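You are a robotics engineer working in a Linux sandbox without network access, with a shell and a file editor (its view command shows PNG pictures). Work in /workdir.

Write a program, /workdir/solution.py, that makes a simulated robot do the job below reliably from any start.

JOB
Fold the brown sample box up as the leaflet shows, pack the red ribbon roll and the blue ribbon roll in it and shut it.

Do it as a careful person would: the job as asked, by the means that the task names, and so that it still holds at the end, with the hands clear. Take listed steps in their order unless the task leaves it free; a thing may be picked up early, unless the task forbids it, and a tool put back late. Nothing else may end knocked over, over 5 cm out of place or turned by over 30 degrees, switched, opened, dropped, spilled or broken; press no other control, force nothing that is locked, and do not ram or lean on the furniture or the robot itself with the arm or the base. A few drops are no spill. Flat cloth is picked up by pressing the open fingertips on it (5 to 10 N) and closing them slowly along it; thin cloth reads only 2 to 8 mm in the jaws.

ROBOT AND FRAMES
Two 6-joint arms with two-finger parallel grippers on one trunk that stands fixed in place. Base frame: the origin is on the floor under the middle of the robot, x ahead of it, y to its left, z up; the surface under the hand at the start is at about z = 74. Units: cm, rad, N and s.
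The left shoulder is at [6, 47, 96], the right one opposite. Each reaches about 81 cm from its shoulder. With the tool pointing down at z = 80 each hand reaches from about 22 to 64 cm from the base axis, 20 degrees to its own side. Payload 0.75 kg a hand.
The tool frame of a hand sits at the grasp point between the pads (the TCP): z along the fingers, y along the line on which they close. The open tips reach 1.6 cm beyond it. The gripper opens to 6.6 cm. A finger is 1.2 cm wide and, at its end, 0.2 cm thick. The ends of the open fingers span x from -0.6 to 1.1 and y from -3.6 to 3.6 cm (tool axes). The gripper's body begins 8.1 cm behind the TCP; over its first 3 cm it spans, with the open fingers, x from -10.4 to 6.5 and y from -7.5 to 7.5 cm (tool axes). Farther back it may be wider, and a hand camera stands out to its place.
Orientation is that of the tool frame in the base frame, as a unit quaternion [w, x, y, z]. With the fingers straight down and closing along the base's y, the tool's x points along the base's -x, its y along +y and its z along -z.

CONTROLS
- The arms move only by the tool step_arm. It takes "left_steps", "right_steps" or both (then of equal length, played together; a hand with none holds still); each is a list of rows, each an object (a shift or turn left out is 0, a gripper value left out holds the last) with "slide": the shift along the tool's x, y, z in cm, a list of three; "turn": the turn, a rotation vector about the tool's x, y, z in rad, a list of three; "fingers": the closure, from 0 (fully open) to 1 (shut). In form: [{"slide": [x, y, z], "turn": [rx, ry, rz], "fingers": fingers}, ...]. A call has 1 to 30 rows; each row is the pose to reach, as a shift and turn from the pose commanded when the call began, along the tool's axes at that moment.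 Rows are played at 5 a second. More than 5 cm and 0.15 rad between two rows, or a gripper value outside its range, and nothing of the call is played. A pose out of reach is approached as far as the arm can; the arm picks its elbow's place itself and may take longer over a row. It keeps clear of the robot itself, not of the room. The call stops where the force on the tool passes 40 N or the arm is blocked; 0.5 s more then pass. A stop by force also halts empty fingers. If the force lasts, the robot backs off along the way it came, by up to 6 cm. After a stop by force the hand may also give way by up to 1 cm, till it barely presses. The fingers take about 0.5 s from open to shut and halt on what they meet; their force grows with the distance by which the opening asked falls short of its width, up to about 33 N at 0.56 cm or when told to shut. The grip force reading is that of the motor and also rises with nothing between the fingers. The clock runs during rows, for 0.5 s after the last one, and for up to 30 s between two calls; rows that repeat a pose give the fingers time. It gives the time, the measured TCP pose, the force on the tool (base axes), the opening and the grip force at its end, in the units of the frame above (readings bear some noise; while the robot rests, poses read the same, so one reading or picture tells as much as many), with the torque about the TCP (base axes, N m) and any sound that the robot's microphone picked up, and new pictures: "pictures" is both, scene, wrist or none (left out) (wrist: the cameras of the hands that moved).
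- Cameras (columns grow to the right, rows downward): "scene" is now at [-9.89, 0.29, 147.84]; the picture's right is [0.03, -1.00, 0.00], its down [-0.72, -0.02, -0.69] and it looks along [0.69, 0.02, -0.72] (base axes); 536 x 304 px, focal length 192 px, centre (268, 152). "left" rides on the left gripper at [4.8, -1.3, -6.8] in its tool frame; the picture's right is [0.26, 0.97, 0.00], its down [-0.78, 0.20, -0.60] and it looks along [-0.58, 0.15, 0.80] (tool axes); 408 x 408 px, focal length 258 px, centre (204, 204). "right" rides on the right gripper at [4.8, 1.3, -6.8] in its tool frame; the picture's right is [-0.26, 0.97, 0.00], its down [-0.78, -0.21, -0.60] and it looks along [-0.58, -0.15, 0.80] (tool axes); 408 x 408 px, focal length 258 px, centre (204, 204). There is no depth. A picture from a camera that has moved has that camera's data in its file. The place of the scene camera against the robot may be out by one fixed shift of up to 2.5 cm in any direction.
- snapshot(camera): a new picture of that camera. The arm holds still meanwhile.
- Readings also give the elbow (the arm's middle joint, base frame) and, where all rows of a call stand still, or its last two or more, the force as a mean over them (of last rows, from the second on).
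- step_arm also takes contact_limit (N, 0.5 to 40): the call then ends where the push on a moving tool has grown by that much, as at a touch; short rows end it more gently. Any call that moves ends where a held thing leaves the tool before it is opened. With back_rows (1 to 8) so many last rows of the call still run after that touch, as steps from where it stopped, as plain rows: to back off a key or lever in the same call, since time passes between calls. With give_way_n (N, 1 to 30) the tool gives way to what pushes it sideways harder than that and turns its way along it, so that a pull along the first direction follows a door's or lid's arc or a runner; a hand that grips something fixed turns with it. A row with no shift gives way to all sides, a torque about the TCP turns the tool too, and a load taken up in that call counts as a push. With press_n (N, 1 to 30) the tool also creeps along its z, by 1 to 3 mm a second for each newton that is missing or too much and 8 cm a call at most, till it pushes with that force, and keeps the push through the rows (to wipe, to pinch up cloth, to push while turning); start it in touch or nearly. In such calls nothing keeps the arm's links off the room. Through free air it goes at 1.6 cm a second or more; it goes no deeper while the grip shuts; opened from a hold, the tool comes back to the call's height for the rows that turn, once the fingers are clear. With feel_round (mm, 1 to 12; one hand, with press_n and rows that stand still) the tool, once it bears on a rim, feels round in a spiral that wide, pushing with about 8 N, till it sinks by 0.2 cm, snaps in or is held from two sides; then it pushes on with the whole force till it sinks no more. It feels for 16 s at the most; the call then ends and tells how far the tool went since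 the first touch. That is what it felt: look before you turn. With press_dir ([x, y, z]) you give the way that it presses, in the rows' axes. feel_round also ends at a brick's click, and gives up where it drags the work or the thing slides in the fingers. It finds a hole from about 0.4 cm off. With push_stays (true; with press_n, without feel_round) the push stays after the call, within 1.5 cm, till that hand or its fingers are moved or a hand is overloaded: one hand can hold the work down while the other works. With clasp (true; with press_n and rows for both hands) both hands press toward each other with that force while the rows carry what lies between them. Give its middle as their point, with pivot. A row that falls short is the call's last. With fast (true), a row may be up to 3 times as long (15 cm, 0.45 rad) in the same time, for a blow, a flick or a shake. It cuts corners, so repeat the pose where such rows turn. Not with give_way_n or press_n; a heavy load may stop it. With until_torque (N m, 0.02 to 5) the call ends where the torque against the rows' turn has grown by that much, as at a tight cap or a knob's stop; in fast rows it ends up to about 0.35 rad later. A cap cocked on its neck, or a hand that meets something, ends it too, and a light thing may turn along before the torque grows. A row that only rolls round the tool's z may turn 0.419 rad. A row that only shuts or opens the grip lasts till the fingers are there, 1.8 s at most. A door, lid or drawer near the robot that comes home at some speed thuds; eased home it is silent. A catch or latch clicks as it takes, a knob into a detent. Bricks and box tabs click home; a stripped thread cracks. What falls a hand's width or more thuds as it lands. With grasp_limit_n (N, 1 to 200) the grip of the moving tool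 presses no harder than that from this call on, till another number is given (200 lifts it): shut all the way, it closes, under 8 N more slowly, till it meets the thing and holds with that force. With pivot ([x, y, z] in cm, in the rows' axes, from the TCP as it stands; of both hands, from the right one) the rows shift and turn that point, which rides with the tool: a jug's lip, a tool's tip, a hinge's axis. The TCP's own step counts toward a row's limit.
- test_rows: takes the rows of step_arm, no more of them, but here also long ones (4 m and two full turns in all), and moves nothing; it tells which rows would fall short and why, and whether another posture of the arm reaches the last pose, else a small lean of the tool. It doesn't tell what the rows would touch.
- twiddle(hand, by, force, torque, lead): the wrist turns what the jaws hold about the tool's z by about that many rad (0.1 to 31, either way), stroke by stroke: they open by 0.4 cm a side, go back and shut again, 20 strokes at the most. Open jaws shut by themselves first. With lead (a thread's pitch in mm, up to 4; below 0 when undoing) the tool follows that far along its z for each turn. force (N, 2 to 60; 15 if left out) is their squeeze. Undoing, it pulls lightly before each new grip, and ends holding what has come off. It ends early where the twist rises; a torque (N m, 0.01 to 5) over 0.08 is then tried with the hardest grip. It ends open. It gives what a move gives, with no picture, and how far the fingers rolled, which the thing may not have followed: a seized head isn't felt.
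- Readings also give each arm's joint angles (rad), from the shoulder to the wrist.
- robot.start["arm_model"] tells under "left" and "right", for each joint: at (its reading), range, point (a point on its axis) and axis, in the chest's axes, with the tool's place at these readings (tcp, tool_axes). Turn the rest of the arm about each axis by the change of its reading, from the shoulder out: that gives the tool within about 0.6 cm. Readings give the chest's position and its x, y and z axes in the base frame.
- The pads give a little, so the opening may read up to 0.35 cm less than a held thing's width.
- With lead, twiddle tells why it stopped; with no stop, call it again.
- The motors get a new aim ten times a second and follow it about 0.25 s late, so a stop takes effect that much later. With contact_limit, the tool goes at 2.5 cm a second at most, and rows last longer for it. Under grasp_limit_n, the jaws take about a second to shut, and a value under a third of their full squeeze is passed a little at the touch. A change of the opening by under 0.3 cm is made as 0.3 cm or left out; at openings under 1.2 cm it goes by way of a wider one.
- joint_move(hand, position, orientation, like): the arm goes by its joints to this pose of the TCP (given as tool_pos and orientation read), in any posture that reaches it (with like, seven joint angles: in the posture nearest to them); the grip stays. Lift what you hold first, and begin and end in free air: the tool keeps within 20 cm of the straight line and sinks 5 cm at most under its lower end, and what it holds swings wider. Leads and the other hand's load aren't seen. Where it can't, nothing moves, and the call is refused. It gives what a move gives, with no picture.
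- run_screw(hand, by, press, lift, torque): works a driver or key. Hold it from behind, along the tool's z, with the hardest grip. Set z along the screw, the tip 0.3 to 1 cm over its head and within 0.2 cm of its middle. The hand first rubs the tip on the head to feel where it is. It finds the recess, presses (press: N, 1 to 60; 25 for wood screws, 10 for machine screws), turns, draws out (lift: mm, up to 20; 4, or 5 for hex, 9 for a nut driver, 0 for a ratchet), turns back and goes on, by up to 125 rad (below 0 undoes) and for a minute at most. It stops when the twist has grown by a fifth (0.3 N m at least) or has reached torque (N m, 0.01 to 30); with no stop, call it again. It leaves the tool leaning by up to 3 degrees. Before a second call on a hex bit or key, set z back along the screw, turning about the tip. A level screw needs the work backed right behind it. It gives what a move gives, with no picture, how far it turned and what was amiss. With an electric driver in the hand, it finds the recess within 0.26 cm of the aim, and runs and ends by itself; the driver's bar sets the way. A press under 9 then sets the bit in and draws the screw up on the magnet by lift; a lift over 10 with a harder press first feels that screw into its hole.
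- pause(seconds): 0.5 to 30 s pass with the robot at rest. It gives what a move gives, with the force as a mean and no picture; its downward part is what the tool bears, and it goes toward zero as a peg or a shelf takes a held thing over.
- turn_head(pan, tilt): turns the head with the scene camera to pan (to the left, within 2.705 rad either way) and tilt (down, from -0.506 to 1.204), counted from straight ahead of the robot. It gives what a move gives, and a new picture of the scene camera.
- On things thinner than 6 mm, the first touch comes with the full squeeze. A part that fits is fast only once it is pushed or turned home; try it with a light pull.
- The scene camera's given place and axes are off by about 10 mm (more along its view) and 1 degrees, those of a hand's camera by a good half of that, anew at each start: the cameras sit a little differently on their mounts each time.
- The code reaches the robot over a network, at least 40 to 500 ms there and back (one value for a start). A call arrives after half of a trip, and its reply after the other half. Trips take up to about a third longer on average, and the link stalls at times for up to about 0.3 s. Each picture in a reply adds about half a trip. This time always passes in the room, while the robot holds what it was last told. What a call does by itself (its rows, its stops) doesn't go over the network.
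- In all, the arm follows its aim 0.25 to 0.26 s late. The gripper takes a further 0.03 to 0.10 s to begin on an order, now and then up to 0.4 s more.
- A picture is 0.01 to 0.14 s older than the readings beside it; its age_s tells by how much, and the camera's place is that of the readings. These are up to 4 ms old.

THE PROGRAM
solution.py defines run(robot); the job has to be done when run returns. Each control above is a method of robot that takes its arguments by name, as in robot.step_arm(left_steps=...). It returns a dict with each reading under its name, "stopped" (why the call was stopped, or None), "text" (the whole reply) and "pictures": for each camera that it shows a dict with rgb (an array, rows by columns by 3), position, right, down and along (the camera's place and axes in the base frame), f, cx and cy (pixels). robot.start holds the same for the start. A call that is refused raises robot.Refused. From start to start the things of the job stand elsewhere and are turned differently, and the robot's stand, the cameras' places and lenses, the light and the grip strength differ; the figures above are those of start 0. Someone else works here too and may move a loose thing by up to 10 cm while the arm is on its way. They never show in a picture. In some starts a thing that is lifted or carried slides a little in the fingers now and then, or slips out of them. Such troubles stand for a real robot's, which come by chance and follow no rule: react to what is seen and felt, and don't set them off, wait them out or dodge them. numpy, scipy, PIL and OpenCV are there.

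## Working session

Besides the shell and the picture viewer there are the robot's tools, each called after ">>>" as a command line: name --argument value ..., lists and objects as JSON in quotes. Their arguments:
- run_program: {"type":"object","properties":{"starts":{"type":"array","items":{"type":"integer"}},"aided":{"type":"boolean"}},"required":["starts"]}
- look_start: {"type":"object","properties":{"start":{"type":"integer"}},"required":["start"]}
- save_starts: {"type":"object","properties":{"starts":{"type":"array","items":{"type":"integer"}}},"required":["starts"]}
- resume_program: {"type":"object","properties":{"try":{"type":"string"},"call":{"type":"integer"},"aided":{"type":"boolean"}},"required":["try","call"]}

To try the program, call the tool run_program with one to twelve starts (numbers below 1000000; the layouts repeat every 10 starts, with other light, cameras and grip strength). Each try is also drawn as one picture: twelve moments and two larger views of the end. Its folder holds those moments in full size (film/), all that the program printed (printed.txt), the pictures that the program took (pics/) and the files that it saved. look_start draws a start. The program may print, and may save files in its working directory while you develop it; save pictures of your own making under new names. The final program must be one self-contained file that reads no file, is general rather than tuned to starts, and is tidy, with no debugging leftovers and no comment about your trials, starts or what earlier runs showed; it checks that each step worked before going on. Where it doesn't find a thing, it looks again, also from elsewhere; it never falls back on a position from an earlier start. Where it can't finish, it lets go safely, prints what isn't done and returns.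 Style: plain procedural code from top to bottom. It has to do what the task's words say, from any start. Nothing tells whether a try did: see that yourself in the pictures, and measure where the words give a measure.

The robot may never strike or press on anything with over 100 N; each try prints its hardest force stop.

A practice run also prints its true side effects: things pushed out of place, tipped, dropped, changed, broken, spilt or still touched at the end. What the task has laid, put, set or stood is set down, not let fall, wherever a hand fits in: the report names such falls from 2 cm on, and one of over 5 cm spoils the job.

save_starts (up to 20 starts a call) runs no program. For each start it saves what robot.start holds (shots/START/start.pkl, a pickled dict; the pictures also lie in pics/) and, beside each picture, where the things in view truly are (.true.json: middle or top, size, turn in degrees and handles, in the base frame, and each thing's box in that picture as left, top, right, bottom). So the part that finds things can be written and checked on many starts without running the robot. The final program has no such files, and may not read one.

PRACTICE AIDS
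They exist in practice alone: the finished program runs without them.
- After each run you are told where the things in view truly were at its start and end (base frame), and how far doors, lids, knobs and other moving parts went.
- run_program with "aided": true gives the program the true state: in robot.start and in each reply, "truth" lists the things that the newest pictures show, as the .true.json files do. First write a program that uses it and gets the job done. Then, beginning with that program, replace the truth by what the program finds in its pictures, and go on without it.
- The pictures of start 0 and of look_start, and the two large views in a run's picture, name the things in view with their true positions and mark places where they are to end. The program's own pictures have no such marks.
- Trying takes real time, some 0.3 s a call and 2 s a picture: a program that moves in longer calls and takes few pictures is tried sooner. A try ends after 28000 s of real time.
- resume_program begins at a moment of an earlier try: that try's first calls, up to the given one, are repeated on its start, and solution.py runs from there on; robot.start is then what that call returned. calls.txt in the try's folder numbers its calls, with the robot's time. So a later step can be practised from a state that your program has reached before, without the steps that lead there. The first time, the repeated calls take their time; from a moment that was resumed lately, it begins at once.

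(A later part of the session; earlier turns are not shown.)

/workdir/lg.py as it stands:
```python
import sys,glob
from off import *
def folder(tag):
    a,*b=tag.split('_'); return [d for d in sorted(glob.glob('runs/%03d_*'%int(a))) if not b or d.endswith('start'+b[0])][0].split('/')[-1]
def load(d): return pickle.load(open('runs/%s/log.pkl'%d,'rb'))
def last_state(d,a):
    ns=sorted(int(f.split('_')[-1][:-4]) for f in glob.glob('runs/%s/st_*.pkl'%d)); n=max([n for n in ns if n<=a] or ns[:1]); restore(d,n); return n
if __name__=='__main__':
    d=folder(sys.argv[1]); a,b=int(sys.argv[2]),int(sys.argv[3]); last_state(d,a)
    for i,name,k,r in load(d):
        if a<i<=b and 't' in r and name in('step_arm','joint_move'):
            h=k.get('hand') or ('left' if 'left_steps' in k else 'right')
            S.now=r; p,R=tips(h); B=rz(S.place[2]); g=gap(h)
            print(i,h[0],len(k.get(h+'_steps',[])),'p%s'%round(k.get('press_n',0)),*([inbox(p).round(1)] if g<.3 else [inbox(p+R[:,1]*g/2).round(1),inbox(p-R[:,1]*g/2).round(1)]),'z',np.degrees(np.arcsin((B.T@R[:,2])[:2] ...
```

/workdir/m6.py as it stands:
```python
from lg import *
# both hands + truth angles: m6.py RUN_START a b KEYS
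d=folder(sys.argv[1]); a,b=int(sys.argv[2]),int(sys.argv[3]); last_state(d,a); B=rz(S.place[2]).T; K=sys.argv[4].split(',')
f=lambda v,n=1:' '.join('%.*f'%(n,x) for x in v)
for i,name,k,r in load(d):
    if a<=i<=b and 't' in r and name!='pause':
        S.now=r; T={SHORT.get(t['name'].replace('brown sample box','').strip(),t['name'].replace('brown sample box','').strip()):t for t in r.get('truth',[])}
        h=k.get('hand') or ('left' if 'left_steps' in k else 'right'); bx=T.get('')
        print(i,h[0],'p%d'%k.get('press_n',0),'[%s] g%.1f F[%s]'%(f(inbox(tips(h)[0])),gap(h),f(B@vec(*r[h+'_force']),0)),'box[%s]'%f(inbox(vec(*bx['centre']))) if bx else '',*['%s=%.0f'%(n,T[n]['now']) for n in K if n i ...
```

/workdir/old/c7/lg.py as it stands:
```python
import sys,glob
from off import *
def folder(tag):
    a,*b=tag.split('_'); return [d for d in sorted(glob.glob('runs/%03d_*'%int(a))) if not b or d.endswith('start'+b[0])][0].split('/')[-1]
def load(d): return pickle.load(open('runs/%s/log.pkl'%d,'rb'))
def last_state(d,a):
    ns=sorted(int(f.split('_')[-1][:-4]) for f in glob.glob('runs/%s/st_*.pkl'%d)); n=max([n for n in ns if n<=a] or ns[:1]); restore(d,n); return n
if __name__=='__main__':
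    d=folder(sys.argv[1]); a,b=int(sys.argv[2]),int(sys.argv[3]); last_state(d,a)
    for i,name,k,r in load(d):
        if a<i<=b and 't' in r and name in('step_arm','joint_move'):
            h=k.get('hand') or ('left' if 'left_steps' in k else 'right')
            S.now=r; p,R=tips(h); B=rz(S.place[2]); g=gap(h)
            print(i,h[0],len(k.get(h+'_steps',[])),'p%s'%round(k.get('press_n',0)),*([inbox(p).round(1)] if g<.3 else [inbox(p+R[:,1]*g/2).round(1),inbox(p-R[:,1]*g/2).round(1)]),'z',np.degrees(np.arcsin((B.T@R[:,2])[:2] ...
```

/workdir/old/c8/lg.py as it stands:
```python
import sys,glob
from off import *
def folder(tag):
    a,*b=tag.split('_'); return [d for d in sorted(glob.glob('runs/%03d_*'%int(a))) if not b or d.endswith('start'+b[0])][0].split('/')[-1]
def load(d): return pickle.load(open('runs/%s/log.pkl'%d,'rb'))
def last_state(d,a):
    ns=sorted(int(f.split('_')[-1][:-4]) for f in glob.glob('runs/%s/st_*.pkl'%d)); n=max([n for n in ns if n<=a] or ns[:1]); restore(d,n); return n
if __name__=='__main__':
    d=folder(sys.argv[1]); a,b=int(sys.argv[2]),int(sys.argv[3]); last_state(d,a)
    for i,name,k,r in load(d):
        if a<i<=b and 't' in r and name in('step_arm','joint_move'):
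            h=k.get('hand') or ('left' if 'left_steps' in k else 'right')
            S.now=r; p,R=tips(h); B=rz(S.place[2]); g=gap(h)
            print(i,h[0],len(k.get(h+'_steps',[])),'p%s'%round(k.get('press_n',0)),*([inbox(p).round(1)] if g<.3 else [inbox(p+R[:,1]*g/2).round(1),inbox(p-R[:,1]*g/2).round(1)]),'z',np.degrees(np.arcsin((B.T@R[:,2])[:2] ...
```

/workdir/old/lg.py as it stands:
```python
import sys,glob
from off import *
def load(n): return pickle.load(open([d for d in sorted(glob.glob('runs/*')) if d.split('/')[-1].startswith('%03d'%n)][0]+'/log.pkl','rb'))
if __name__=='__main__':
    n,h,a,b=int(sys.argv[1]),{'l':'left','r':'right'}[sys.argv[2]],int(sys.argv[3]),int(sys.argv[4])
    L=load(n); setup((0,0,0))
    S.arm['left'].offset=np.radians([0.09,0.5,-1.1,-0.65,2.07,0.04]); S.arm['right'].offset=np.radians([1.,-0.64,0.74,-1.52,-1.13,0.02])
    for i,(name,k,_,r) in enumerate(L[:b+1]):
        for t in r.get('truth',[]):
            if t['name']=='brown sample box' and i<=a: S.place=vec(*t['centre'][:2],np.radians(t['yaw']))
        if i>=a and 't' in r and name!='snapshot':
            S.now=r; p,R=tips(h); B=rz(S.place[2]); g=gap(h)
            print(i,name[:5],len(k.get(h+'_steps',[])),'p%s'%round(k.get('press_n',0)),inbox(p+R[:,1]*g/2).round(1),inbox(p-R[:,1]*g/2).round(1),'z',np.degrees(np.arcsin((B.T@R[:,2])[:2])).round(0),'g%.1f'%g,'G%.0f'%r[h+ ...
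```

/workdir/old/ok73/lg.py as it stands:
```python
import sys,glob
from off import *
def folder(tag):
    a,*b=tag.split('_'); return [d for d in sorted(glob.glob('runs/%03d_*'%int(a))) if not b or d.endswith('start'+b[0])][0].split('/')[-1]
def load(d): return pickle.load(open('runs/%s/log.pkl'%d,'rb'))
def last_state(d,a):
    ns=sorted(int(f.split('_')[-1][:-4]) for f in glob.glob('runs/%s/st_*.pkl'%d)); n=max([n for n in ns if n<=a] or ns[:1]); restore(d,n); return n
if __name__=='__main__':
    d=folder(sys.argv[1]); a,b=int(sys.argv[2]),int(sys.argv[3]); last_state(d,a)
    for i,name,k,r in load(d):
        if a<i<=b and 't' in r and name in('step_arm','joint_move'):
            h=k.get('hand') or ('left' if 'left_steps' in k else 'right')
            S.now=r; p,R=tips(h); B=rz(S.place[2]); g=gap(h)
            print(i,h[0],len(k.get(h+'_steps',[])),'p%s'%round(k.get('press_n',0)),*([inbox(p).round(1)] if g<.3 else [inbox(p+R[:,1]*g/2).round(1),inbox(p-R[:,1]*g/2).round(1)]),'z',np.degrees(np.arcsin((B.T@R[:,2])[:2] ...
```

```bash
cd /workdir && for a in "78_51 586 600" "78_53 578 592" "78_57 677 690" "78_57 738 752" "78_47 572 590" "78_60 668 686"; do echo == $a; python3 m6.py $a LFE,RFE,FW,WT,IW | cut -c1-150; done
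```

```text
== 78_51 586 600
586 l p0 [0.4 -16.3 4.6] g0.0 F[6 -1 3] box[0.1 0.3 0.1] LFE=83 RFE=85 FW=38 WT=1 IW=29  
587 l p0 [-0.1 -14.1 5.8] g0.0 F[1 -0 -4] box[0.1 0.2 0.1] LFE=83 RFE=85 FW=38 WT=1 IW=29  
588 l p0 [-0.2 -12.3 6.6] g3.0 F[2 -2 -3] box[0.1 0.2 0.1] LFE=83 RFE=85 FW=62 WT=2 IW=30  
589 l p0 [-0.3 -9.6 6.0] g6.0 F[5 -6 3] box[0.1 0.2 0.1] LFE=88 RFE=88 FW=83 WT=4 IW=37  
590 l p0 [-0.3 -8.2 5.2] g6.2 F[4 -7 4] box[0.1 0.2 0.1] LFE=92 RFE=92 FW=91 WT=9 IW=48  
591 l p0 [-0.3 -8.1 5.2] g6.2 F[5 -7 4] box[0.1 0.2 0.1] LFE=94 RFE=95 FW=91 WT=9 IW=49  
592 l p0 [-0.3 -7.5 4.2] g6.2 F[5 -7 5] box[0.1 0.2 0.1] LFE=104 RFE=109 FW=93 WT=15 IW=68  
593 l p0 [-0.5 -7.3 4.1] g5.6 F[9 -12 17] box[0.1 0.2 0.1] LFE=101 RFE=106 FW=92 WT=16 IW=75  
594 l p0 [-0.6 -7.2 4.0] g5.6 F[6 -12 27] box[0.1 0.2 0.1] LFE=102 RFE=106 FW=93 WT=18 IW=75  
595 l p0 [-0.6 -7.1 4.1] g6.6 F[-1 -1 2] box[0.1 0.2 0.1] LFE=102 RFE=103 FW=92 WT=16 IW=73  
596 l p0 [0.9 -9.4 12.5] g6.6 F[0 -1 -4] box[-0.0 0.2 0.1] LFE=83 RFE=85 FW=52 WT=6 IW=41  
597 r p0 [-0.2 4.0 0.7] g1.4 F[0 1 22] box[0.2 0.3 0.1] LFE=83 RFE=85 FW=51 WT=6 IW=41  
598 r p0 [1.3 6.4 8.9] g1.5 F[0 0 -5] box[1.4 1.8 0.1] LFE=83 RFE=85 FW=50 WT=6 IW=41  
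599 r p0 [6.2 36.0 25.1] g1.5 F[-7 1 -0] box[1.4 1.8 0.1] LFE=83 RFE=85 FW=50 WT=6 IW=41  
600 r p0 [6.2 36.0 25.2] g6.6 F[-5 2 -1] box[1.4 1.8 0.1] LFE=83 RFE=85 FW=50 WT=6 IW=41  
== 78_53 578 592
578 l p0 [0.3 -16.2 4.5] g0.0 F[5 -4 3] box[-0.0 0.1 0.1] LFE=84 RFE=86 FW=38 WT=1 IW=30  
579 l p0 [-0.1 -14.1 5.9] g0.0 F[1 -2 -5] box[-0.0 0.1 0.1] LFE=84 RFE=86 FW=38 WT=1 IW=30  
580 l p0 [-0.3 -12.3 6.7] g3.0 F[5 -5 3] box[-0.0 0.1 0.1] LFE=84 RFE=86 FW=62 WT=2 IW=30  
581 l p0 [-0.3 -9.5 6.0] g6.0 F[7 -6 2] box[-0.0 0.1 0.1] LFE=88 RFE=89 FW=86 WT=4 IW=37  
582 l p0 [-0.3 -8.2 5.1] g6.3 F[6 -8 6] box[-0.0 0.1 0.1] LFE=97 RFE=103 FW=92 WT=10 IW=51  
583 l p0 [-0.3 -8.0 5.2] g6.3 F[6 -8 4] box[-0.0 0.1 0.1] LFE=98 RFE=105 FW=92 WT=10 IW=52  
584 l p0 [-0.4 -7.5 4.2] g6.4 F[6 -8 8] box[-0.0 0.1 0.1] LFE=103 RFE=116 FW=93 WT=15 IW=70  
585 l p0 [-0.4 -7.4 4.1] g6.4 F[-4 -1 8] box[-0.0 0.1 0.1] LFE=103 RFE=116 FW=93 WT=15 IW=71  
586 l p0 [-0.5 -7.1 4.4] g5.6 F[9 -14 18] box[-0.0 0.1 0.1] LFE=104 RFE=114 FW=93 WT=16 IW=75  
587 l p0 [-0.7 -6.9 4.2] g5.6 F[6 -13 30] box[-0.0 0.1 0.1] LFE=104 RFE=114 FW=93 WT=20 IW=74  
588 l p0 [-0.6 -7.0 3.7] g6.6 F[4 -11 24] box[-0.0 0.1 0.1] LFE=105 RFE=111 FW=92 WT=21 IW=76  
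589 l p0 [0.4 -9.1 11.9] g6.6 F[1 0 -5] box[-0.0 0.1 0.1] LFE=84 RFE=87 FW=53 WT=7 IW=43  
590 r p0 [-0.3 4.0 0.7] g1.4 F[-0 0 22] box[0.1 0.2 0.1] LFE=84 RFE=87 FW=52 WT=7 IW=43  
591 r p0 [1.2 6.5 9.0] g1.5 F[0 0 -4] box[1.3 1.7 0.1] LFE=84 RFE=86 FW=50 WT=7 IW=43  
592 r p0 [7.3 35.9 25.0] g1.5 F[-5 1 -0] box[1.3 1.7 0.1] LFE=84 RFE=86 FW=50 WT=7 IW=43  
== 78_57 677 690
677 l p0 [0.2 -16.1 4.9] g0.0 F[1 -1 3] box[-0.2 -0.2 0.1] LFE=82 RFE=87 FW=38 WT=1 IW=32  
678 l p0 [-0.0 -13.8 5.8] g0.0 F[4 -4 3] box[-0.2 -0.2 0.1] LFE=82 RFE=87 FW=38 WT=1 IW=32  
679 l p0 [-0.3 -12.1 6.4] g3.0 F[4 -5 3] box[-0.2 -0.2 0.1] LFE=82 RFE=87 FW=60 WT=2 IW=32  
680 l p0 [-0.2 -9.6 6.0] g6.0 F[4 -6 3] box[-0.2 -0.2 0.1] LFE=87 RFE=88 FW=81 WT=4 IW=41  
681 l p0 [-0.2 -7.9 5.2] g6.3 F[4 -7 4] box[-0.2 -0.2 0.1] LFE=92 RFE=92 FW=91 WT=8 IW=52  
682 l p0 [-0.3 -7.4 4.2] g6.3 F[5 -7 6] box[-0.3 -0.2 0.1] LFE=101 RFE=107 FW=92 WT=14 IW=71  
683 l p0 [-0.6 -6.9 4.3] g5.6 F[6 -11 16] box[-0.3 -0.2 0.1] LFE=102 RFE=108 FW=93 WT=14 IW=76  
684 l p0 [-0.5 -6.8 4.1] g5.6 F[2 -10 24] box[-0.3 -0.2 0.1] LFE=102 RFE=108 FW=93 WT=16 IW=76  
685 l p0 [-0.6 -7.0 3.6] g6.6 F[1 -5 20] box[-0.3 -0.2 0.1] LFE=102 RFE=106 FW=92 WT=17 IW=79  
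686 l p0 [0.2 -9.3 12.1] g6.6 F[0 -1 -5] box[-0.3 -0.2 0.1] LFE=82 RFE=88 FW=52 WT=5 IW=44  
687 r p0 [0.4 3.9 0.7] g1.4 F[10 7 26] box[-0.4 -0.1 0.1] LFE=82 RFE=88 FW=51 WT=5 IW=44  
688 r p0 [0.4 6.3 9.3] g1.5 F[0 0 -5] box[-0.2 0.8 0.1] LFE=82 RFE=88 FW=50 WT=5 IW=44  
689 r p0 [9.4 32.6 25.1] g1.5 F[-5 1 -0] box[-0.2 0.8 0.1] LFE=82 RFE=88 FW=50 WT=5 IW=44  
690 r p0 [9.5 32.6 25.1] g6.6 F[-2 0 -1] box[-0.2 0.8 0.1] LFE=82 RFE=88 FW=50 WT=5 IW=44  
== 78_57 738 752
738 l p0 [-0.1 -14.2 16.0] g0.0 F[2 -4 1] box[-0.2 -0.3 0.1] LFE=82 RFE=87 FW=50 WT=5 IW=44  
739 l p0 [0.1 -14.3 7.1] g0.0 F[-2 1 2] box[-0.2 -0.3 0.1] LFE=82 RFE=87 FW=50 WT=5 IW=44  
740 l p0 [-0.1 -12.0 6.9] g0.0 F[4 -6 2] box[-0.3 -0.3 0.1] LFE=82 RFE=87 FW=50 WT=5 IW=44  
741 l p0 [-0.2 -10.7 6.4] g3.0 F[4 -6 4] box[-0.3 -0.3 0.1] LFE=83 RFE=87 FW=66 WT=5 IW=46  
742 l p0 [-0.2 -8.5 5.5] g6.0 F[3 -5 4] box[-0.3 -0.3 0.1] LFE=87 RFE=88 FW=81 WT=8 IW=59  
743 l p0 [-0.2 -7.4 4.6] g6.3 F[4 -6 5] box[-0.3 -0.3 0.1] LFE=89 RFE=89 FW=89 WT=9 IW=68  
744 l p0 [-0.3 -7.3 4.0] g6.4 F[5 -7 6] box[-0.3 -0.3 0.1] LFE=92 RFE=91 FW=91 WT=11 IW=79  
745 l p0 [-0.3 -6.9 4.0] g5.6 F[5 -8 12] box[-0.3 -0.3 0.1] LFE=92 RFE=94 FW=91 WT=11 IW=87  
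746 l p0 [-0.4 -6.8 3.4] g5.7 F[-0 -1 15] box[-0.3 -0.3 0.1] LFE=92 RFE=93 FW=91 WT=12 IW=94  
747 l p0 [-0.4 -6.6 3.4] g4.2 F[2 -3 16] box[-0.3 -0.3 0.1] LFE=91 RFE=92 FW=91 WT=15 IW=102  
748 l p0 [-0.4 -6.8 3.2] g4.2 F[-5 11 10] box[-0.3 -0.3 0.1] LFE=89 RFE=90 FW=89 WT=17 IW=106  
749 l p0 [-0.3 -7.5 2.5] g5.8 F[-3 6 6] box[-0.3 -0.4 0.1] LFE=90 RFE=90 FW=89 WT=16 IW=110  
750 l p0 [-0.2 -9.7 12.4] g5.7 F[-0 -1 -6] box[-0.3 -0.4 0.1] LFE=82 RFE=88 FW=52 WT=6 IW=60  
751 r p0 [0.5 3.9 0.7] g1.4 F[5 2 28] box[-0.4 -0.3 0.1] LFE=82 RFE=88 FW=51 WT=6 IW=60  
752 r p0 [0.5 6.3 9.4] g1.5 F[-0 -0 -5] box[-0.1 0.7 0.1] LFE=82 RFE=88 FW=50 WT=6 IW=60  
== 78_47 572 590
572 l p0 [-0.1 -16.0 5.1] g0.0 F[-0 -0 4] box[-0.3 -0.2 0.1] LFE=83 RFE=88 FW=38 WT=1 IW=33  
573 l p0 [-0.0 -13.9 5.6] g0.0 F[4 -4 1] box[-0.3 -0.3 0.1] LFE=83 RFE=88 FW=38 WT=1 IW=33  
574 l p0 [-0.2 -12.3 6.3] g3.0 F[5 -6 2] box[-0.3 -0.3 0.1] LFE=83 RFE=88 FW=59 WT=2 IW=33  
575 l p0 [-0.4 -9.5 6.1] g6.0 F[3 -5 3] box[-0.3 -0.3 0.1] LFE=88 RFE=88 FW=81 WT=4 IW=41  
576 l p0 [-0.3 -7.9 5.4] g6.4 F[3 -7 4] box[-0.3 -0.3 0.1] LFE=91 RFE=91 FW=91 WT=7 IW=51  
577 l p0 [-0.3 -7.3 4.2] g6.4 F[4 -8 5] box[-0.3 -0.3 0.1] LFE=103 RFE=106 FW=92 WT=14 IW=71  
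578 l p0 [-0.5 -6.9 4.0] g5.6 F[4 -7 11] box[-0.3 -0.3 0.1] LFE=97 RFE=99 FW=92 WT=14 IW=85  
579 l p0 [-0.5 -6.9 3.7] g5.6 F[-2 -1 16] box[-0.3 -0.3 0.1] LFE=96 RFE=97 FW=91 WT=13 IW=91  
580 l p0 [-0.3 -6.8 2.7] g4.1 F[0 -1 13] box[-0.3 -0.3 0.1] LFE=90 RFE=90 FW=90 WT=16 IW=112  
581 l p0 [-0.1 -7.2 2.6] g4.2 F[-7 14 2] box[-0.3 -0.5 0.1] LFE=89 RFE=90 FW=89 WT=19 IW=113  
582 l p0 [0.0 -7.4 2.6] g2.7 F[2 -1 16] box[-0.2 -0.7 0.1] LFE=90 RFE=90 FW=89 WT=29 IW=116  
583 l p0 [-0.0 -8.1 1.5] g1.2 F[0 -2 -1] box[-0.2 -0.7 0.1] LFE=90 RFE=90 FW=90 WT=53 IW=121 STOP 
584 l p0 [0.0 -8.1 1.5] g1.2 F[2 -3 -1] box[-0.2 -0.7 0.1] LFE=90 RFE=90 FW=90 WT=53 IW=121  
585 l p0 [0.1 -8.1 1.5] g1.2 F[0 -1 -2] box[-0.2 -0.7 0.1] LFE=90 RFE=90 FW=90 WT=54 IW=121 STOP 
586 l p0 [0.1 -8.1 1.5] g1.2 F[-2 3 -6] box[-0.2 -0.7 0.1] LFE=90 RFE=90 FW=90 WT=54 IW=120  
587 l p0 [1.8 -7.9 3.2] g1.8 F[-5 6 -4] box[-0.2 -0.7 0.1] LFE=90 RFE=90 FW=90 WT=42 IW=117  
588 l p0 [2.7 -7.8 2.8] g1.8 F[-5 8 -1] box[-0.2 -0.7 0.1] LFE=90 RFE=90 FW=90 WT=43 IW=119  
589 l p0 [3.1 -7.9 2.1] g1.7 F[1 -2 -0] box[-0.2 -0.7 0.1] LFE=90 RFE=90 FW=90 WT=46 IW=120 STOP 
590 l p0 [3.1 -7.9 2.1] g1.7 F[-1 4 2] box[-0.2 -0.7 0.1] LFE=90 RFE=90 FW=90 WT=46 IW=120  
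== 78_60 668 686
668 l p0 [0.1 -15.7 5.5] g0.0 F[-1 -0 3] box[-0.2 -0.2 0.1] LFE=83 RFE=83 FW=41 IW=34  
669 l p0 [-0.0 -13.6 6.1] g0.0 F[6 -5 3] box[-0.2 -0.2 0.1] LFE=83 RFE=83 FW=41 IW=34  
670 l p0 [-0.2 -11.9 6.6] g3.0 F[6 -6 3] box[-0.2 -0.2 0.1] LFE=83 RFE=84 FW=60 IW=35  
671 l p0 [-0.3 -9.7 6.0] g6.0 F[5 -6 3] box[-0.2 -0.2 0.1] LFE=87 RFE=88 FW=80 IW=42  
672 l p0 [-0.2 -7.9 5.3] g6.3 F[7 -7 2] box[-0.2 -0.2 0.1] LFE=91 RFE=90 FW=91 IW=51  
673 l p0 [-0.2 -7.5 4.2] g6.3 F[6 -8 7] box[-0.2 -0.2 0.1] LFE=93 RFE=95 FW=91 IW=71  
674 l p0 [-0.4 -7.2 3.5] g5.7 F[6 -7 7] box[-0.2 -0.2 0.1] LFE=92 RFE=93 FW=91 IW=94  
675 l p0 [-0.4 -7.1 3.2] g5.7 F[-3 -0 8] box[-0.2 -0.2 0.1] LFE=91 RFE=92 FW=91 IW=99  
676 l p0 [-0.4 -6.8 3.4] g4.1 F[3 -4 12] box[-0.3 -0.2 0.1] LFE=91 RFE=91 FW=90 IW=106  
677 l p0 [-0.4 -7.0 3.0] g4.1 F[-6 9 12] box[-0.3 -0.2 0.1] LFE=91 RFE=91 FW=90 IW=110  
678 l p0 [-0.3 -7.0 3.0] g2.8 F[2 -1 13] box[-0.2 -0.3 0.1] LFE=90 RFE=90 FW=89 IW=113  
679 l p0 [-0.4 -7.2 2.9] g2.4 F[-6 10 9] box[-0.2 -0.3 0.1] LFE=90 RFE=90 FW=89 IW=116  
680 l p0 [-0.4 -7.5 2.6] g1.8 F[2 -3 12] box[-0.2 -0.3 0.1] LFE=90 RFE=90 FW=90 IW=119  
681 l p0 [-0.2 -7.8 1.8] g1.2 F[1 -0 9] box[-0.3 -0.3 0.1] LFE=90 RFE=90 FW=90 IW=122  
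682 l p0 [3.0 -7.6 2.3] g1.6 F[-7 11 -4] box[-0.2 -0.4 0.1] LFE=90 RFE=90 FW=90 IW=123  
683 l p0 [3.4 -7.8 1.3] g1.6 F[-2 6 5] box[-0.2 -0.4 0.1] LFE=90 RFE=90 FW=90 IW=123  
684 l p0 [3.6 -8.1 1.2] g1.6 F[-2 5 -8] box[-0.2 -0.4 0.1] LFE=90 RFE=90 FW=91 IW=123  
685 l p0 [3.6 -7.9 2.0] g1.6 F[-1 4 -6] box[-0.3 -0.5 0.1] LFE=90 RFE=90 FW=90 IW=121  
686 r p6 [0.0 4.2 0.5] g0.0 F[3 3 9] box[-0.3 -0.5 0.1] LFE=90 RFE=90 FW=90 IW=120  
```

```bash
cd /workdir && python3 m6.py 78_50 859 1130 LS,RS,LFE,FW,WT,IW | cut -c1-150 | grep -v "2[35]\.[0-9]\]" | awk 'NR<=150' | grep -v " p[126][0-9]* \[[-0-9. ]* 0\.[0-9]\]"; grep -n "" runs/078_start50/dev.txt | sed -n '/672 roll_over/,$p' | cut -c1-170
```

```text
860 l p0 [8.0 -3.0 11.3] g6.6 F[5 -15 -1] box[-0.0 -0.2 0.1] LS=84 RS=85 LFE=85 FW=51 WT=42 IW=72  
862 l p0 [7.9 -3.0 2.4] g5.4 F[-0 2 2] box[-0.0 -0.2 0.1] LS=84 RS=85 LFE=85 FW=51 WT=42 IW=72  
863 l p0 [7.9 -3.1 2.1] g0.2 F[2 -6 2] box[0.2 -0.3 0.1] LS=84 RS=89 LFE=85 FW=51 WT=42 IW=72  
864 l p0 [5.1 -6.3 2.0] g0.2 F[-4 13 -4] box[-1.3 -1.2 0.2] LS=84 RS=90 LFE=85 FW=51 WT=42 IW=72  
865 l p0 [5.0 -6.4 2.0] g4.0 F[-5 13 -3] box[-1.3 -1.2 0.2] LS=84 RS=85 LFE=85 FW=51 WT=42 IW=72  
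866 l p0 [5.0 -6.2 11.1] g4.0 F[1 -1 -4] box[-1.3 -1.2 0.2] LS=84 RS=85 LFE=85 FW=51 WT=42 IW=72  
873 r p0 [0.1 3.3 9.2] g6.6 F[4 4 1] box[-1.3 -1.2 0.2] LS=84 RS=85 LFE=85 FW=51 WT=42 IW=72  
875 r p0 [-0.1 3.3 9.2] g0.0 F[4 4 1] box[-1.3 -1.2 0.2] LS=84 RS=85 LFE=85 FW=51 WT=42 IW=72  
876 r p0 [0.2 3.2 1.4] g0.0 F[-2 -1 3] box[-1.3 -1.2 0.2] LS=84 RS=85 LFE=85 FW=51 WT=42 IW=72  
884 l p0 [-4.6 -11.3 17.0] g6.6 F[5 -6 0] box[-1.8 -1.7 0.1] LS=84 RS=85 LFE=84 FW=51 WT=42 IW=72  
885 l p0 [-4.8 -11.2 17.0] g0.0 F[3 -2 0] box[-1.9 -1.8 0.1] LS=84 RS=85 LFE=84 FW=51 WT=42 IW=72  
886 l p0 [-4.6 -11.2 8.0] g0.0 F[-2 1 3] box[-1.9 -1.8 0.1] LS=84 RS=85 LFE=84 FW=51 WT=42 IW=72  
887 l p0 [-4.5 -10.3 6.1] g0.0 F[6 -5 4] box[-1.9 -1.8 0.1] LS=84 RS=85 LFE=84 FW=51 WT=42 IW=72  
888 l p0 [-4.4 -9.6 6.4] g2.9 F[8 -11 14] box[-1.9 -1.8 0.1] LS=86 RS=85 LFE=90 FW=53 WT=49 IW=67  
889 l p0 [-4.3 -9.2 6.3] g2.9 F[10 -15 21] box[-1.9 -1.8 0.1] LS=90 RS=90 LFE=96 FW=56 WT=57 IW=63  
890 l p0 [-4.2 -8.9 6.8] g4.2 F[11 -13 24] box[-1.9 -1.8 0.1] LS=90 RS=90 LFE=93 FW=55 WT=62 IW=58  
891 l p0 [-5.3 -12.1 14.8] g4.4 F[1 -1 -5] box[-1.9 -1.8 0.1] LS=81 RS=85 LFE=84 FW=41 WT=43 IW=69  
892 r p0 [-0.8 2.6 0.7] g1.4 F[-1 0 20] box[-1.8 -1.7 0.1] LS=81 RS=85 LFE=84 FW=41 WT=43 IW=69  
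893 r p0 [1.1 4.5 9.3] g1.5 F[-0 1 -5] box[-0.3 -0.6 0.2] LS=81 RS=85 LFE=84 FW=42 WT=43 IW=69  
906 l p0 [6.5 -5.6 11.3] g6.5 F[5 -13 -0] box[-0.3 -0.6 0.2] LS=81 RS=85 LFE=84 FW=42 WT=43 IW=69  
908 l p0 [6.4 -5.6 2.3] g5.4 F[-1 2 3] box[-0.3 -0.6 0.2] LS=81 RS=85 LFE=84 FW=42 WT=43 IW=69  
909 l p0 [6.4 -5.7 1.9] g0.2 F[-1 1 3] box[-0.0 -0.7 0.2] LS=81 RS=89 LFE=84 FW=42 WT=43 IW=69  
910 l p0 [6.4 -5.7 1.9] g0.2 F[-2 -0 4] box[-0.0 -0.7 0.1] LS=81 RS=89 LFE=84 FW=42 WT=43 IW=69  
911 l p0 [6.5 -5.7 1.9] g4.0 F[-1 1 2] box[-0.0 -0.7 0.2] LS=81 RS=85 LFE=84 FW=42 WT=43 IW=69  
912 l p0 [6.5 -5.7 11.2] g4.0 F[1 -1 -4] box[-0.0 -0.7 0.2] LS=81 RS=85 LFE=84 FW=42 WT=43 IW=69  
913 l p0 [0.4 -37.6 22.9] g4.0 F[-6 -0 -2] box[-0.0 -0.7 0.2] FW=42 WT=43 IW=69  
919 r p0 [-6.3 4.6 11.3] g6.6 F[10 8 0] box[-0.0 -0.7 0.2] LS=81 RS=85 LFE=84 FW=42 WT=43 IW=69  
921 r p0 [-6.6 4.7 2.3] g5.5 F[1 1 3] box[-0.0 -0.7 0.2] LS=81 RS=85 LFE=84 FW=42 WT=43 IW=69  
922 r p0 [-6.4 4.7 2.0] g0.2 F[5 4 3] box[0.1 -0.7 0.1] LS=89 RS=85 LFE=85 FW=42 WT=43 IW=69  
923 r p0 [-6.4 4.7 2.0] g0.2 F[4 3 4] box[0.1 -0.7 0.1] LS=89 RS=85 LFE=85 FW=42 WT=43 IW=69  
924 r p0 [-6.4 4.7 2.0] g4.0 F[5 4 2] box[0.1 -0.7 0.1] LS=81 RS=85 LFE=84 FW=42 WT=43 IW=69  
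925 r p0 [-6.5 4.5 11.1] g4.0 F[-1 -1 -4] box[0.1 -0.7 0.1] LS=81 RS=85 LFE=84 FW=42 WT=43 IW=69  
932 r p0 [1.4 3.8 9.2] g6.6 F[6 4 2] box[0.1 -0.7 0.1] LS=81 RS=85 LFE=84 FW=42 WT=43 IW=69  
934 r p0 [1.3 3.6 9.3] g0.0 F[5 4 1] box[0.1 -0.7 0.1] LS=81 RS=85 LFE=84 FW=42 WT=43 IW=69  
935 r p0 [1.6 3.8 1.1] g0.0 F[1 1 3] box[0.1 -0.7 0.1] LS=81 RS=85 LFE=84 FW=42 WT=43 IW=69  
943 l p0 [-3.3 -11.7 16.7] g6.6 F[6 -6 0] box[-0.5 -1.2 0.1] LS=81 RS=85 LFE=84 FW=42 WT=43 IW=69  
944 l p0 [-3.5 -11.6 16.7] g0.0 F[2 -2 1] box[-0.5 -1.2 0.1] LS=81 RS=85 LFE=84 FW=42 WT=43 IW=69  
945 l p0 [-3.3 -11.8 7.6] g0.0 F[-1 1 2] box[-0.5 -1.2 0.1] LS=81 RS=85 LFE=84 FW=42 WT=43 IW=69  
946 l p0 [-3.0 -10.6 5.8] g0.0 F[5 -6 4] box[-0.5 -1.2 0.1] LS=81 RS=85 LFE=84 FW=42 WT=43 IW=69  
947 l p0 [-3.0 -10.0 5.9] g2.9 F[9 -13 13] box[-0.5 -1.2 0.1] LS=82 RS=85 LFE=92 FW=45 WT=52 IW=65  
948 l p0 [-3.0 -9.7 6.0] g2.9 F[10 -15 16] box[-0.6 -1.1 0.1] LS=82 RS=85 LFE=96 FW=47 WT=60 IW=57  
949 l p0 [-3.1 -8.8 3.3] g6.0 F[4 -6 6] box[-0.8 -0.9 0.1] LS=81 RS=85 LFE=85 FW=0 WT=76 IW=105  
950 l p0 [-2.7 -8.8 3.8] g6.0 F[-6 5 -4] box[-0.8 -0.9 0.1] LS=79 RS=84 LFE=86 FW=2 WT=66 IW=106  
951 l p0 [-2.3 -7.9 3.3] g6.5 F[5 -7 4] box[-0.8 -0.9 0.1] LS=79 RS=84 LFE=84 FW=2 WT=71 IW=113  
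952 l p0 [-2.2 -7.9 3.0] g6.5 F[1 -1 -3] box[-0.8 -0.9 0.1] LS=79 RS=84 LFE=84 FW=1 WT=69 IW=113  
953 l p0 [-2.2 -8.1 2.6] g5.6 F[5 -7 3] box[-0.8 -0.9 0.1] LS=79 RS=82 LFE=84 FW=2 WT=66 IW=112  
954 l p0 [-2.2 -8.4 1.9] g4.0 F[5 -8 4] box[-0.8 -0.9 0.1] LS=78 RS=82 LFE=85 FW=5 WT=66 IW=111  
955 l p0 [-2.2 -8.4 1.8] g2.2 F[6 -10 2] box[-0.8 -0.9 0.1] LS=78 RS=82 LFE=88 FW=11 WT=65 IW=109  
956 l p0 [-2.2 -8.5 1.9] g1.2 F[6 -11 2] box[-0.8 -0.9 0.1] LS=78 RS=82 LFE=89 FW=13 WT=63 IW=107  
957 l p0 [0.2 -9.3 2.4] g1.7 F[-4 9 -3] box[-0.8 -0.9 0.1] LS=78 RS=82 LFE=88 FW=13 WT=62 IW=105  
958 l p0 [0.3 -9.3 2.3] g1.7 F[-2 3 2] box[-0.8 -0.9 0.1] LS=78 RS=82 LFE=88 FW=13 WT=62 IW=107  
960 r p0 [2.1 4.4 7.2] g0.0 F[-2 -1 -4] box[-0.5 -0.7 0.2] LS=78 RS=82 LFE=88 FW=12 WT=62 IW=108  
961 r p0 [2.2 4.4 7.2] g0.0 F[-3 -2 -5] box[-0.5 -0.7 0.2] LS=78 RS=82 LFE=88 FW=12 WT=62 IW=109  
962 r p0 [-6.6 -8.8 11.8] g0.0 F[7 3 4] box[-0.5 -0.7 0.1] LS=78 RS=82 LFE=88 FW=12 WT=62 IW=109  
963 r p0 [-6.6 -8.7 6.9] g0.0 F[6 4 5] box[-0.5 -0.8 0.1] LS=78 RS=82 LFE=88 FW=12 WT=62 IW=109  
964 r p5 [-6.9 -8.9 5.7] g0.0 F[7 5 8] box[-0.7 -0.8 0.4] LS=78 RS=82 LFE=88 FW=12 WT=62 IW=109  
965 r p12 [-6.6 -8.9 4.9] g0.0 F[3 0 8] box[-1.5 -0.7 0.2] LS=92 RS=82 LFE=89 FW=12 WT=64 IW=108  
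966 r p19 [-6.7 -9.1 4.8] g0.0 F[10 5 19] box[-1.6 -0.8 0.5] LS=92 RS=82 LFE=89 FW=13 WT=64 IW=108  
967 r p26 [-6.8 -9.0 4.9] g0.0 F[11 5 26] box[-1.7 -0.8 0.3] LS=92 RS=82 LFE=88 FW=13 WT=64 IW=108  
968 r p26 [-6.8 -8.9 4.9] g0.0 F[6 0 31] box[-1.7 -0.8 0.1] LS=92 RS=82 LFE=88 FW=13 WT=64 IW=109  
969 r p5 [-6.7 -8.9 4.8] g0.0 F[-3 -9 11] box[-1.7 -0.8 0.1] LS=92 RS=82 LFE=89 FW=13 WT=64 IW=109  
970 r p0 [-6.5 -8.6 4.9] g0.0 F[-5 -7 4] box[-1.4 -0.5 0.1] LS=92 RS=82 LFE=89 FW=13 WT=63 IW=110  
971 r p0 [-6.6 -8.5 4.9] g0.0 F[5 3 5] box[-1.4 -0.5 0.1] LS=91 RS=82 LFE=89 FW=13 WT=63 IW=110  
972 l p0 [0.7 -9.4 2.0] g0.2 F[1 -1 3] box[-1.7 -0.7 0.2] LS=90 RS=81 LFE=91 FW=14 WT=63 IW=109  
973 l p0 [0.7 -9.4 2.0] g1.7 F[-1 -1 3] box[-1.7 -1.0 0.2] LS=87 RS=81 LFE=89 FW=14 WT=64 IW=109  
974 l p0 [2.6 -9.7 13.1] g1.7 F[0 -1 -5] box[-1.7 -0.9 0.1] LS=86 RS=80 LFE=87 FW=17 WT=48 IW=83  
975 r p0 [-6.6 -8.7 5.2] g1.4 F[1 2 2] box[-2.1 -0.7 0.2] LS=92 RS=80 LFE=88 FW=15 WT=45 IW=76  
976 r p0 [-6.0 -5.0 14.1] g1.5 F[-7 -5 -6] box[-2.1 -0.7 0.2] LS=81 RS=80 LFE=84 FW=15 WT=45 IW=76  
985 r p0 [-0.5 3.7 9.1] g6.6 F[7 5 0] box[-2.1 -0.7 0.2] LS=81 RS=80 LFE=84 FW=15 WT=45 IW=76  
987 r p0 [-0.8 3.6 9.3] g0.0 F[5 5 1] box[-2.1 -0.7 0.2] LS=81 RS=80 LFE=84 FW=15 WT=45 IW=76  
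988 r p0 [-0.4 3.8 1.2] g0.0 F[-1 -2 3] box[-2.1 -0.7 0.2] LS=81 RS=80 LFE=84 FW=15 IW=76  
996 l p0 [-5.0 -13.4 14.2] g6.6 F[6 -10 -1] box[-2.6 -1.3 0.1] LS=81 RS=80 LFE=84 FW=16 WT=45 IW=76  
997 l p0 [-6.8 -13.7 4.4] g4.5 F[-1 1 3] box[-2.6 -1.3 0.1] LS=81 RS=80 LFE=84 FW=14 WT=47 IW=80  
998 l p0 [-6.9 -13.8 4.2] g0.0 F[0 1 2] box[-2.6 -1.3 0.1] LS=81 RS=80 LFE=84 FW=15 WT=45 IW=76  
999 l p0 [-7.3 -15.2 3.9] g0.0 F[-1 1 2] box[-2.6 -1.3 0.1] LS=81 RS=80 LFE=84 FW=15 WT=45 IW=76  
1000 l p0 [-6.9 -14.0 6.2] g0.0 F[-0 -1 -5] box[-2.6 -1.3 0.1] LS=81 RS=80 LFE=84 FW=15 WT=45 IW=76  
1001 l p0 [-6.1 -11.8 7.5] g0.0 F[6 -9 2] box[-2.6 -1.3 0.1] LS=81 RS=80 LFE=84 FW=15 WT=45 IW=76  
1002 l p0 [-5.3 -9.5 8.2] g0.0 F[6 -10 0] box[-2.7 -1.3 0.1] LS=81 RS=80 LFE=84 FW=15 WT=45 IW=76  
1003 l p0 [-6.4 -12.6 5.4] g0.0 F[5 -14 1] box[-2.7 -1.3 0.1] LS=81 RS=80 LFE=84 FW=15 WT=45 IW=76  
1004 l p0 [-6.5 -12.7 5.5] g5.0 F[5 -11 2] box[-2.7 -1.3 0.1] LS=81 RS=80 LFE=85 FW=20 WT=51 IW=83  
1005 l p0 [-5.8 -11.6 13.2] g5.0 F[-7 11 -1] box[-2.7 -1.3 0.1] LS=81 RS=80 LFE=84 FW=20 WT=45 IW=76  
1011 l p0 [-5.2 -13.7 14.5] g6.6 F[7 -11 -1] box[-2.7 -1.3 0.1] LS=81 RS=80 LFE=84 FW=20 WT=45 IW=76  
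1012 l p0 [-6.9 -13.8 4.7] g4.5 F[0 -0 2] box[-2.7 -1.3 0.1] LS=81 RS=80 LFE=84 FW=20 WT=45 IW=76  
1013 l p0 [-7.0 -13.9 4.5] g0.0 F[1 -1 1] box[-2.7 -1.3 0.1] LS=81 RS=80 LFE=84 FW=20 WT=45 IW=76  
1014 l p0 [-7.3 -15.2 4.3] g0.0 F[-1 1 2] box[-2.7 -1.3 0.1] LS=81 RS=80 LFE=84 FW=20 WT=45 IW=76  
1015 l p0 [-7.0 -14.1 6.1] g0.0 F[1 -1 -5] box[-2.7 -1.3 0.1] LS=81 RS=80 LFE=84 FW=20 WT=45 IW=76  
1016 l p0 [-6.1 -11.8 7.4] g0.0 F[6 -9 1] box[-2.7 -1.3 0.1] LS=81 RS=80 LFE=84 FW=20 WT=45 IW=76  
1017 l p0 [-5.6 -9.9 8.3] g0.0 F[5 -9 1] box[-2.7 -1.4 0.1] LS=81 RS=80 LFE=84 FW=20 WT=45 IW=76  
1018 l p0 [-6.5 -12.7 5.5] g0.0 F[7 -14 1] box[-2.7 -1.4 0.1] LS=81 RS=80 LFE=84 FW=20 WT=45 IW=76  
1019 l p0 [-6.6 -12.6 5.7] g5.0 F[7 -14 2] box[-2.7 -1.4 0.1] LS=81 RS=80 LFE=88 FW=24 WT=50 IW=81  
1020 l p0 [-5.6 -11.6 13.2] g5.0 F[-6 11 0] box[-2.7 -1.4 0.1] LS=81 RS=80 LFE=84 FW=24 WT=45 IW=76  
1027 r p0 [0.5 4.3 7.0] g0.0 F[-0 0 -5] box[-2.3 -1.0 0.1] LS=81 RS=80 LFE=84 FW=24 IW=76  
1028 r p0 [0.6 4.4 7.0] g0.0 F[-6 -4 -3] box[-2.3 -1.0 0.1] LS=81 RS=80 LFE=84 FW=24 IW=76  
1035 l p0 [4.5 -6.3 11.2] g6.6 F[4 -12 -0] box[-2.3 -1.0 0.1] LS=81 RS=80 LFE=84 FW=24 WT=45 IW=76  
1037 l p0 [4.3 -6.4 2.2] g5.4 F[-0 2 2] box[-2.3 -1.0 0.1] LS=81 RS=80 LFE=84 FW=24 WT=45 IW=76  
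1038 l p0 [4.4 -6.6 2.0] g0.2 F[2 -5 3] box[-1.8 -1.2 0.1] LS=81 RS=90 LFE=84 FW=24 WT=45 IW=76  
1039 l p0 [4.3 -6.5 2.1] g0.2 F[1 -5 3] box[-1.8 -1.2 0.1] LS=81 RS=90 LFE=84 FW=24 WT=45 IW=76  
1040 l p0 [4.3 -6.5 2.1] g4.0 F[2 -5 2] box[-1.8 -1.2 0.1] LS=81 RS=85 LFE=84 FW=24 WT=45 IW=76  
1041 l p0 [4.4 -6.4 11.3] g4.0 F[1 -2 -4] box[-1.8 -1.2 0.1] LS=81 RS=85 LFE=84 FW=24 WT=45 IW=76  
1048 r p0 [-8.0 4.3 11.4] g6.6 F[13 8 0] box[-1.8 -1.2 0.1] LS=81 RS=85 LFE=84 FW=24 WT=45 IW=76  
1050 r p0 [-8.2 4.4 2.4] g5.4 F[-1 -0 2] box[-1.8 -1.2 0.1] LS=81 RS=85 LFE=84 FW=24 WT=45 IW=76  
1051 r p0 [-7.9 4.5 1.7] g0.2 F[0 0 2] box[-1.8 -1.3 0.1] LS=89 RS=85 LFE=84 FW=24 WT=45 IW=76  
1052 r p0 [-7.9 4.5 1.7] g0.2 F[-0 0 1] box[-1.8 -1.3 0.1] LS=89 RS=85 LFE=84 FW=24 WT=45 IW=76  
1053 r p0 [-7.9 4.5 1.7] g4.0 F[-1 -0 1] box[-1.8 -1.3 0.1] LS=81 RS=85 LFE=84 FW=24 WT=45 IW=76  
1054 r p0 [-8.0 4.3 11.1] g4.0 F[-1 -1 -4] box[-1.8 -1.3 0.1] LS=81 RS=85 LFE=84 FW=24 WT=45 IW=76  
1061 r p0 [-0.2 3.2 9.2] g6.6 F[6 6 2] box[-1.8 -1.3 0.1] LS=81 RS=85 LFE=84 FW=24 WT=45 IW=76  
1063 r p0 [-0.5 3.0 9.3] g0.0 F[1 2 2] box[-1.8 -1.3 0.1] LS=81 RS=85 LFE=84 FW=24 WT=45 IW=76  
1064 r p0 [-0.1 3.3 1.2] g0.0 F[-0 -1 3] box[-1.8 -1.3 0.1] LS=81 RS=85 LFE=84 FW=24 WT=45 IW=76  
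1072 l p0 [-6.1 -13.5 15.5] g6.6 F[7 -5 1] box[-2.3 -1.7 0.1] LS=81 RS=85 LFE=84 FW=24 WT=45 IW=76  
1073 l p0 [-6.3 -13.5 15.4] g0.0 F[6 -5 0] box[-2.3 -1.7 0.1] LS=81 RS=85 LFE=84 FW=24 WT=45 IW=76  
1074 l p0 [-6.0 -13.5 6.7] g0.0 F[-2 2 3] box[-2.3 -1.7 0.1] LS=81 RS=85 LFE=84 FW=24 WT=45 IW=76  
1075 l p0 [-5.8 -12.2 4.8] g0.0 F[5 -5 3] box[-2.3 -1.7 0.1] LS=81 RS=85 LFE=84 FW=24 WT=45 IW=76  
1076 l p0 [-5.6 -11.2 4.7] g3.0 F[5 -8 4] box[-2.3 -1.8 0.1] LS=81 RS=85 LFE=86 FW=20 WT=54 IW=83  
1077 l p0 [-5.6 -11.0 4.7] g3.0 F[5 -8 3] box[-2.3 -1.8 0.1] LS=81 RS=85 LFE=87 FW=20 WT=54 IW=83  
1078 l p0 [-4.9 -8.8 3.3] g5.9 F[6 -7 5] box[-2.3 -1.8 0.1] LS=81 RS=85 LFE=84 FW=3 WT=70 IW=111  
1079 l p0 [-4.8 -8.2 3.0] g6.5 F[5 -9 8] box[-2.3 -1.8 0.1] LS=81 RS=85 LFE=84 FW=-0 WT=70 IW=114  
1080 l p0 [-4.8 -8.2 3.0] g6.5 F[-2 -1 9] box[-2.3 -1.8 0.1] LS=81 RS=85 LFE=84 FW=-0 WT=70 IW=114  
1081 l p0 [-4.5 -8.1 2.8] g6.5 F[0 -0 -2] box[-2.3 -1.8 0.1] LS=81 RS=85 LFE=84 FW=-0 WT=70 IW=114  
1082 l p0 [-4.5 -8.3 2.9] g6.5 F[-6 9 0] box[-2.3 -1.8 0.1] LS=81 RS=85 LFE=84 FW=-0 WT=70 IW=114  
1083 l p0 [-4.4 -9.0 2.5] g5.6 F[6 -6 4] box[-2.4 -1.8 0.1] LS=81 RS=83 LFE=84 FW=0 WT=65 IW=114  
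1084 l p0 [-4.3 -9.3 1.7] g3.9 F[6 -7 3] box[-2.4 -1.8 0.1] LS=81 RS=82 LFE=84 FW=1 WT=66 IW=114  
1085 l p0 [-4.3 -9.4 1.8] g3.9 F[6 -8 2] box[-2.4 -1.8 0.1] LS=80 RS=81 LFE=84 FW=2 WT=65 IW=112  
1086 l p0 [-4.5 -9.2 1.9] g2.1 F[7 -11 3] box[-2.4 -1.8 0.1] LS=79 RS=81 LFE=88 FW=10 WT=64 IW=108  
1087 l p0 [-4.7 -9.3 2.1] g1.2 F[7 -12 2] box[-2.4 -1.8 0.1] LS=79 RS=81 LFE=88 FW=12 WT=63 IW=105  
1088 l p0 [-1.9 -9.9 2.3] g1.7 F[-4 8 -4] box[-2.4 -1.8 0.1] LS=79 RS=81 LFE=88 FW=12 WT=63 IW=105  
1089 l p0 [-1.9 -10.0 2.2] g1.7 F[-5 9 -2] box[-2.4 -1.8 0.1] LS=79 RS=81 LFE=88 FW=12 WT=62 IW=106  
1091 r p0 [0.5 3.7 7.2] g0.0 F[-4 -3 -4] box[-2.1 -1.6 0.2] LS=79 RS=81 LFE=88 FW=11 WT=62 IW=107  
1092 r p0 [0.7 3.8 7.1] g0.0 F[-7 -4 -3] box[-2.1 -1.6 0.2] LS=79 RS=81 LFE=88 FW=11 WT=62 IW=107  
1093 r p0 [-8.7 -9.1 11.8] g0.0 F[8 4 4] box[-2.1 -1.6 0.1] LS=79 RS=81 LFE=88 FW=11 WT=62 IW=107  
1094 r p0 [-8.8 -9.0 6.7] g0.0 F[6 2 5] box[-2.1 -1.6 0.1] LS=79 RS=81 LFE=88 FW=11 WT=62 IW=107  
1095 r p5 [-9.0 -9.2 5.5] g0.0 F[8 4 7] box[-2.2 -1.7 0.3] LS=80 RS=81 LFE=88 FW=11 WT=61 IW=107  
67:672 roll_over
68:683 look t980 (40.0 -4.2 182) e(-0.1 -0.2 -0) RBE=73/77 cpu1
69:697 UPSET in roll_over ['g:2167', 'roll_over:1618']
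70:697 withdraw
71:709 look t1015 (39.1 -5.2 182) e(0.0 -0.2 0) LFE=74/84 FW=47/49 WT=25/6 IW=41/61 cpu3
72:713 look t1020 (39.1 -5.2 182) e(0.0 -0.2 0) WT=23/6 IW=43/61 cpu2
73:713 erect 1
74:726 look t1038 (38.9 -5.1 182) e(-0.0 -0.2 -1) RFE=86/84 WT=20/6 IW=45/61 cpu2
75:726 erect -1
76:739 look t1057 (38.9 -5.2 183) e(0.0 -0.2 -0) RFE=89/84 WT=20/6 IW=47/61 cpu1
77:739 roll_over
78:750 look t1073 (39.1 -4.8 183) e(-0.0 -0.1 0) LFE=78/84 RBE=71/76 WT=17/6 IW=48/60 cpu1
79:829 look t1183 (39.1 -6.1 188) e(-0.1 -0.2 -0) LS=83/84 LFE=86/84 RFE=89/84 RBE=74/76 FW=52/52 WT=38/42 IW=74/72 cpu3
80:833 look t1188 (39.1 -6.2 188) e(-0.1 -0.3 -0) RFE=89/84 cpu1
81:833 erect 1
82:846 look t1206 (38.9 -6.1 188) e(-0.0 -0.2 -0) RFE=89/84 cpu2
83:846 erect -1
84:859 look t1225 (38.8 -6.1 188) e(-0.0 -0.2 0) RFE=89/84 cpu1
85:859 roll_over
86:859 carry [40.   -5.    2.97]
87:872 look t1256 (39.9 -4.9 171) e(-0.0 -0.2 -0) RFE=84/84 WT=32/42 IW=70/72 cpu1
88:872   arrange plan_end 0.8 cpu13
89:883 look t1272 (40.3 -4.3 171) e(-0.0 -0.1 0) RS=87/85 WT=31/42 cpu1
90:889 UPSET in roll_over ['g:2167', 'roll_over:1618']
91:889 withdraw
92:901 look t1299 (39.0 -5.7 171) e(-0.0 -0.2 0) RS=84/85 FW=42/42 WT=35/43 cpu4
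93:905 look t1304 (39.0 -5.7 171) e(-0.0 -0.2 0) WT=35/43 cpu1
94:905 erect 1
95:918 look t1322 (38.7 -5.6 171) e(-0.0 -0.2 -1) WT=32/43 cpu2
96:918 erect -1
97:931 look t1340 (38.6 -5.6 172) e(0.0 -0.2 -0) RBE=72/76 WT=31/43 IW=75/69 cpu1
98:931 roll_over
99:942 look t1356 (39.0 -5.0 172) e(-0.1 -0.0 0) RBE=71/76 WT=27/43 IW=77/69 cpu1
100:972 UPSET in roll_over ['g:2167', 'roll_over:1630']
101:972 withdraw
102:984 look t1417 (40.8 -5.2 169) e(-0.0 -0.1 -0) RS=79/80 LBE=77/78 RBE=72/76 FW=17/15 WT=37/45 cpu3
103:984 raise_front
104:995 look t1434 (41.2 -4.6 169) e(-0.0 -0.1 0) cpu1
105:1010 look t1460 (41.3 -4.5 169) e(-0.0 -0.1 0) FW=22/20 WT=43 IW=72/76 cpu1
106:1010 raise_front
107:1025 look t1486 (41.3 -4.4 170) e(-0.1 -0.1 1) RBE=72/76 cpu1
108:1034 look t1495 (40.8 -5.0 169) e(-0.1 -0.2 -1) LBE=76/78 cpu1
109:1034 erect 1
110:1047 look t1513 (40.4 -4.8 169) e(-0.0 -0.1 -1) RS=84 WT=37/45 cpu1
111:1047 erect -1
112:1060 look t1532 (40.3 -4.8 169) e(-0.1 -0.2 -1) WT=35/45 IW=80/76 cpu1
113:1060 roll_over
114:1071 look t1548 (40.8 -4.2 170) e(-0.0 -0.1 -0) RBE=72/76 WT=41/45 IW=75/76 cpu1
115:1103 UPSET in roll_over ['g:2167', 'roll_over:1630']
116:1103 withdraw
117:1115 look t1611 (41.1 -5.3 167) e(-0.0 -0.2 -0) RS=80/80 RFE=83/84 FW=18/20 WT=78/45 IW=38/76 cpu4
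118:1115 withdraw
119:1115 end real 1000
```

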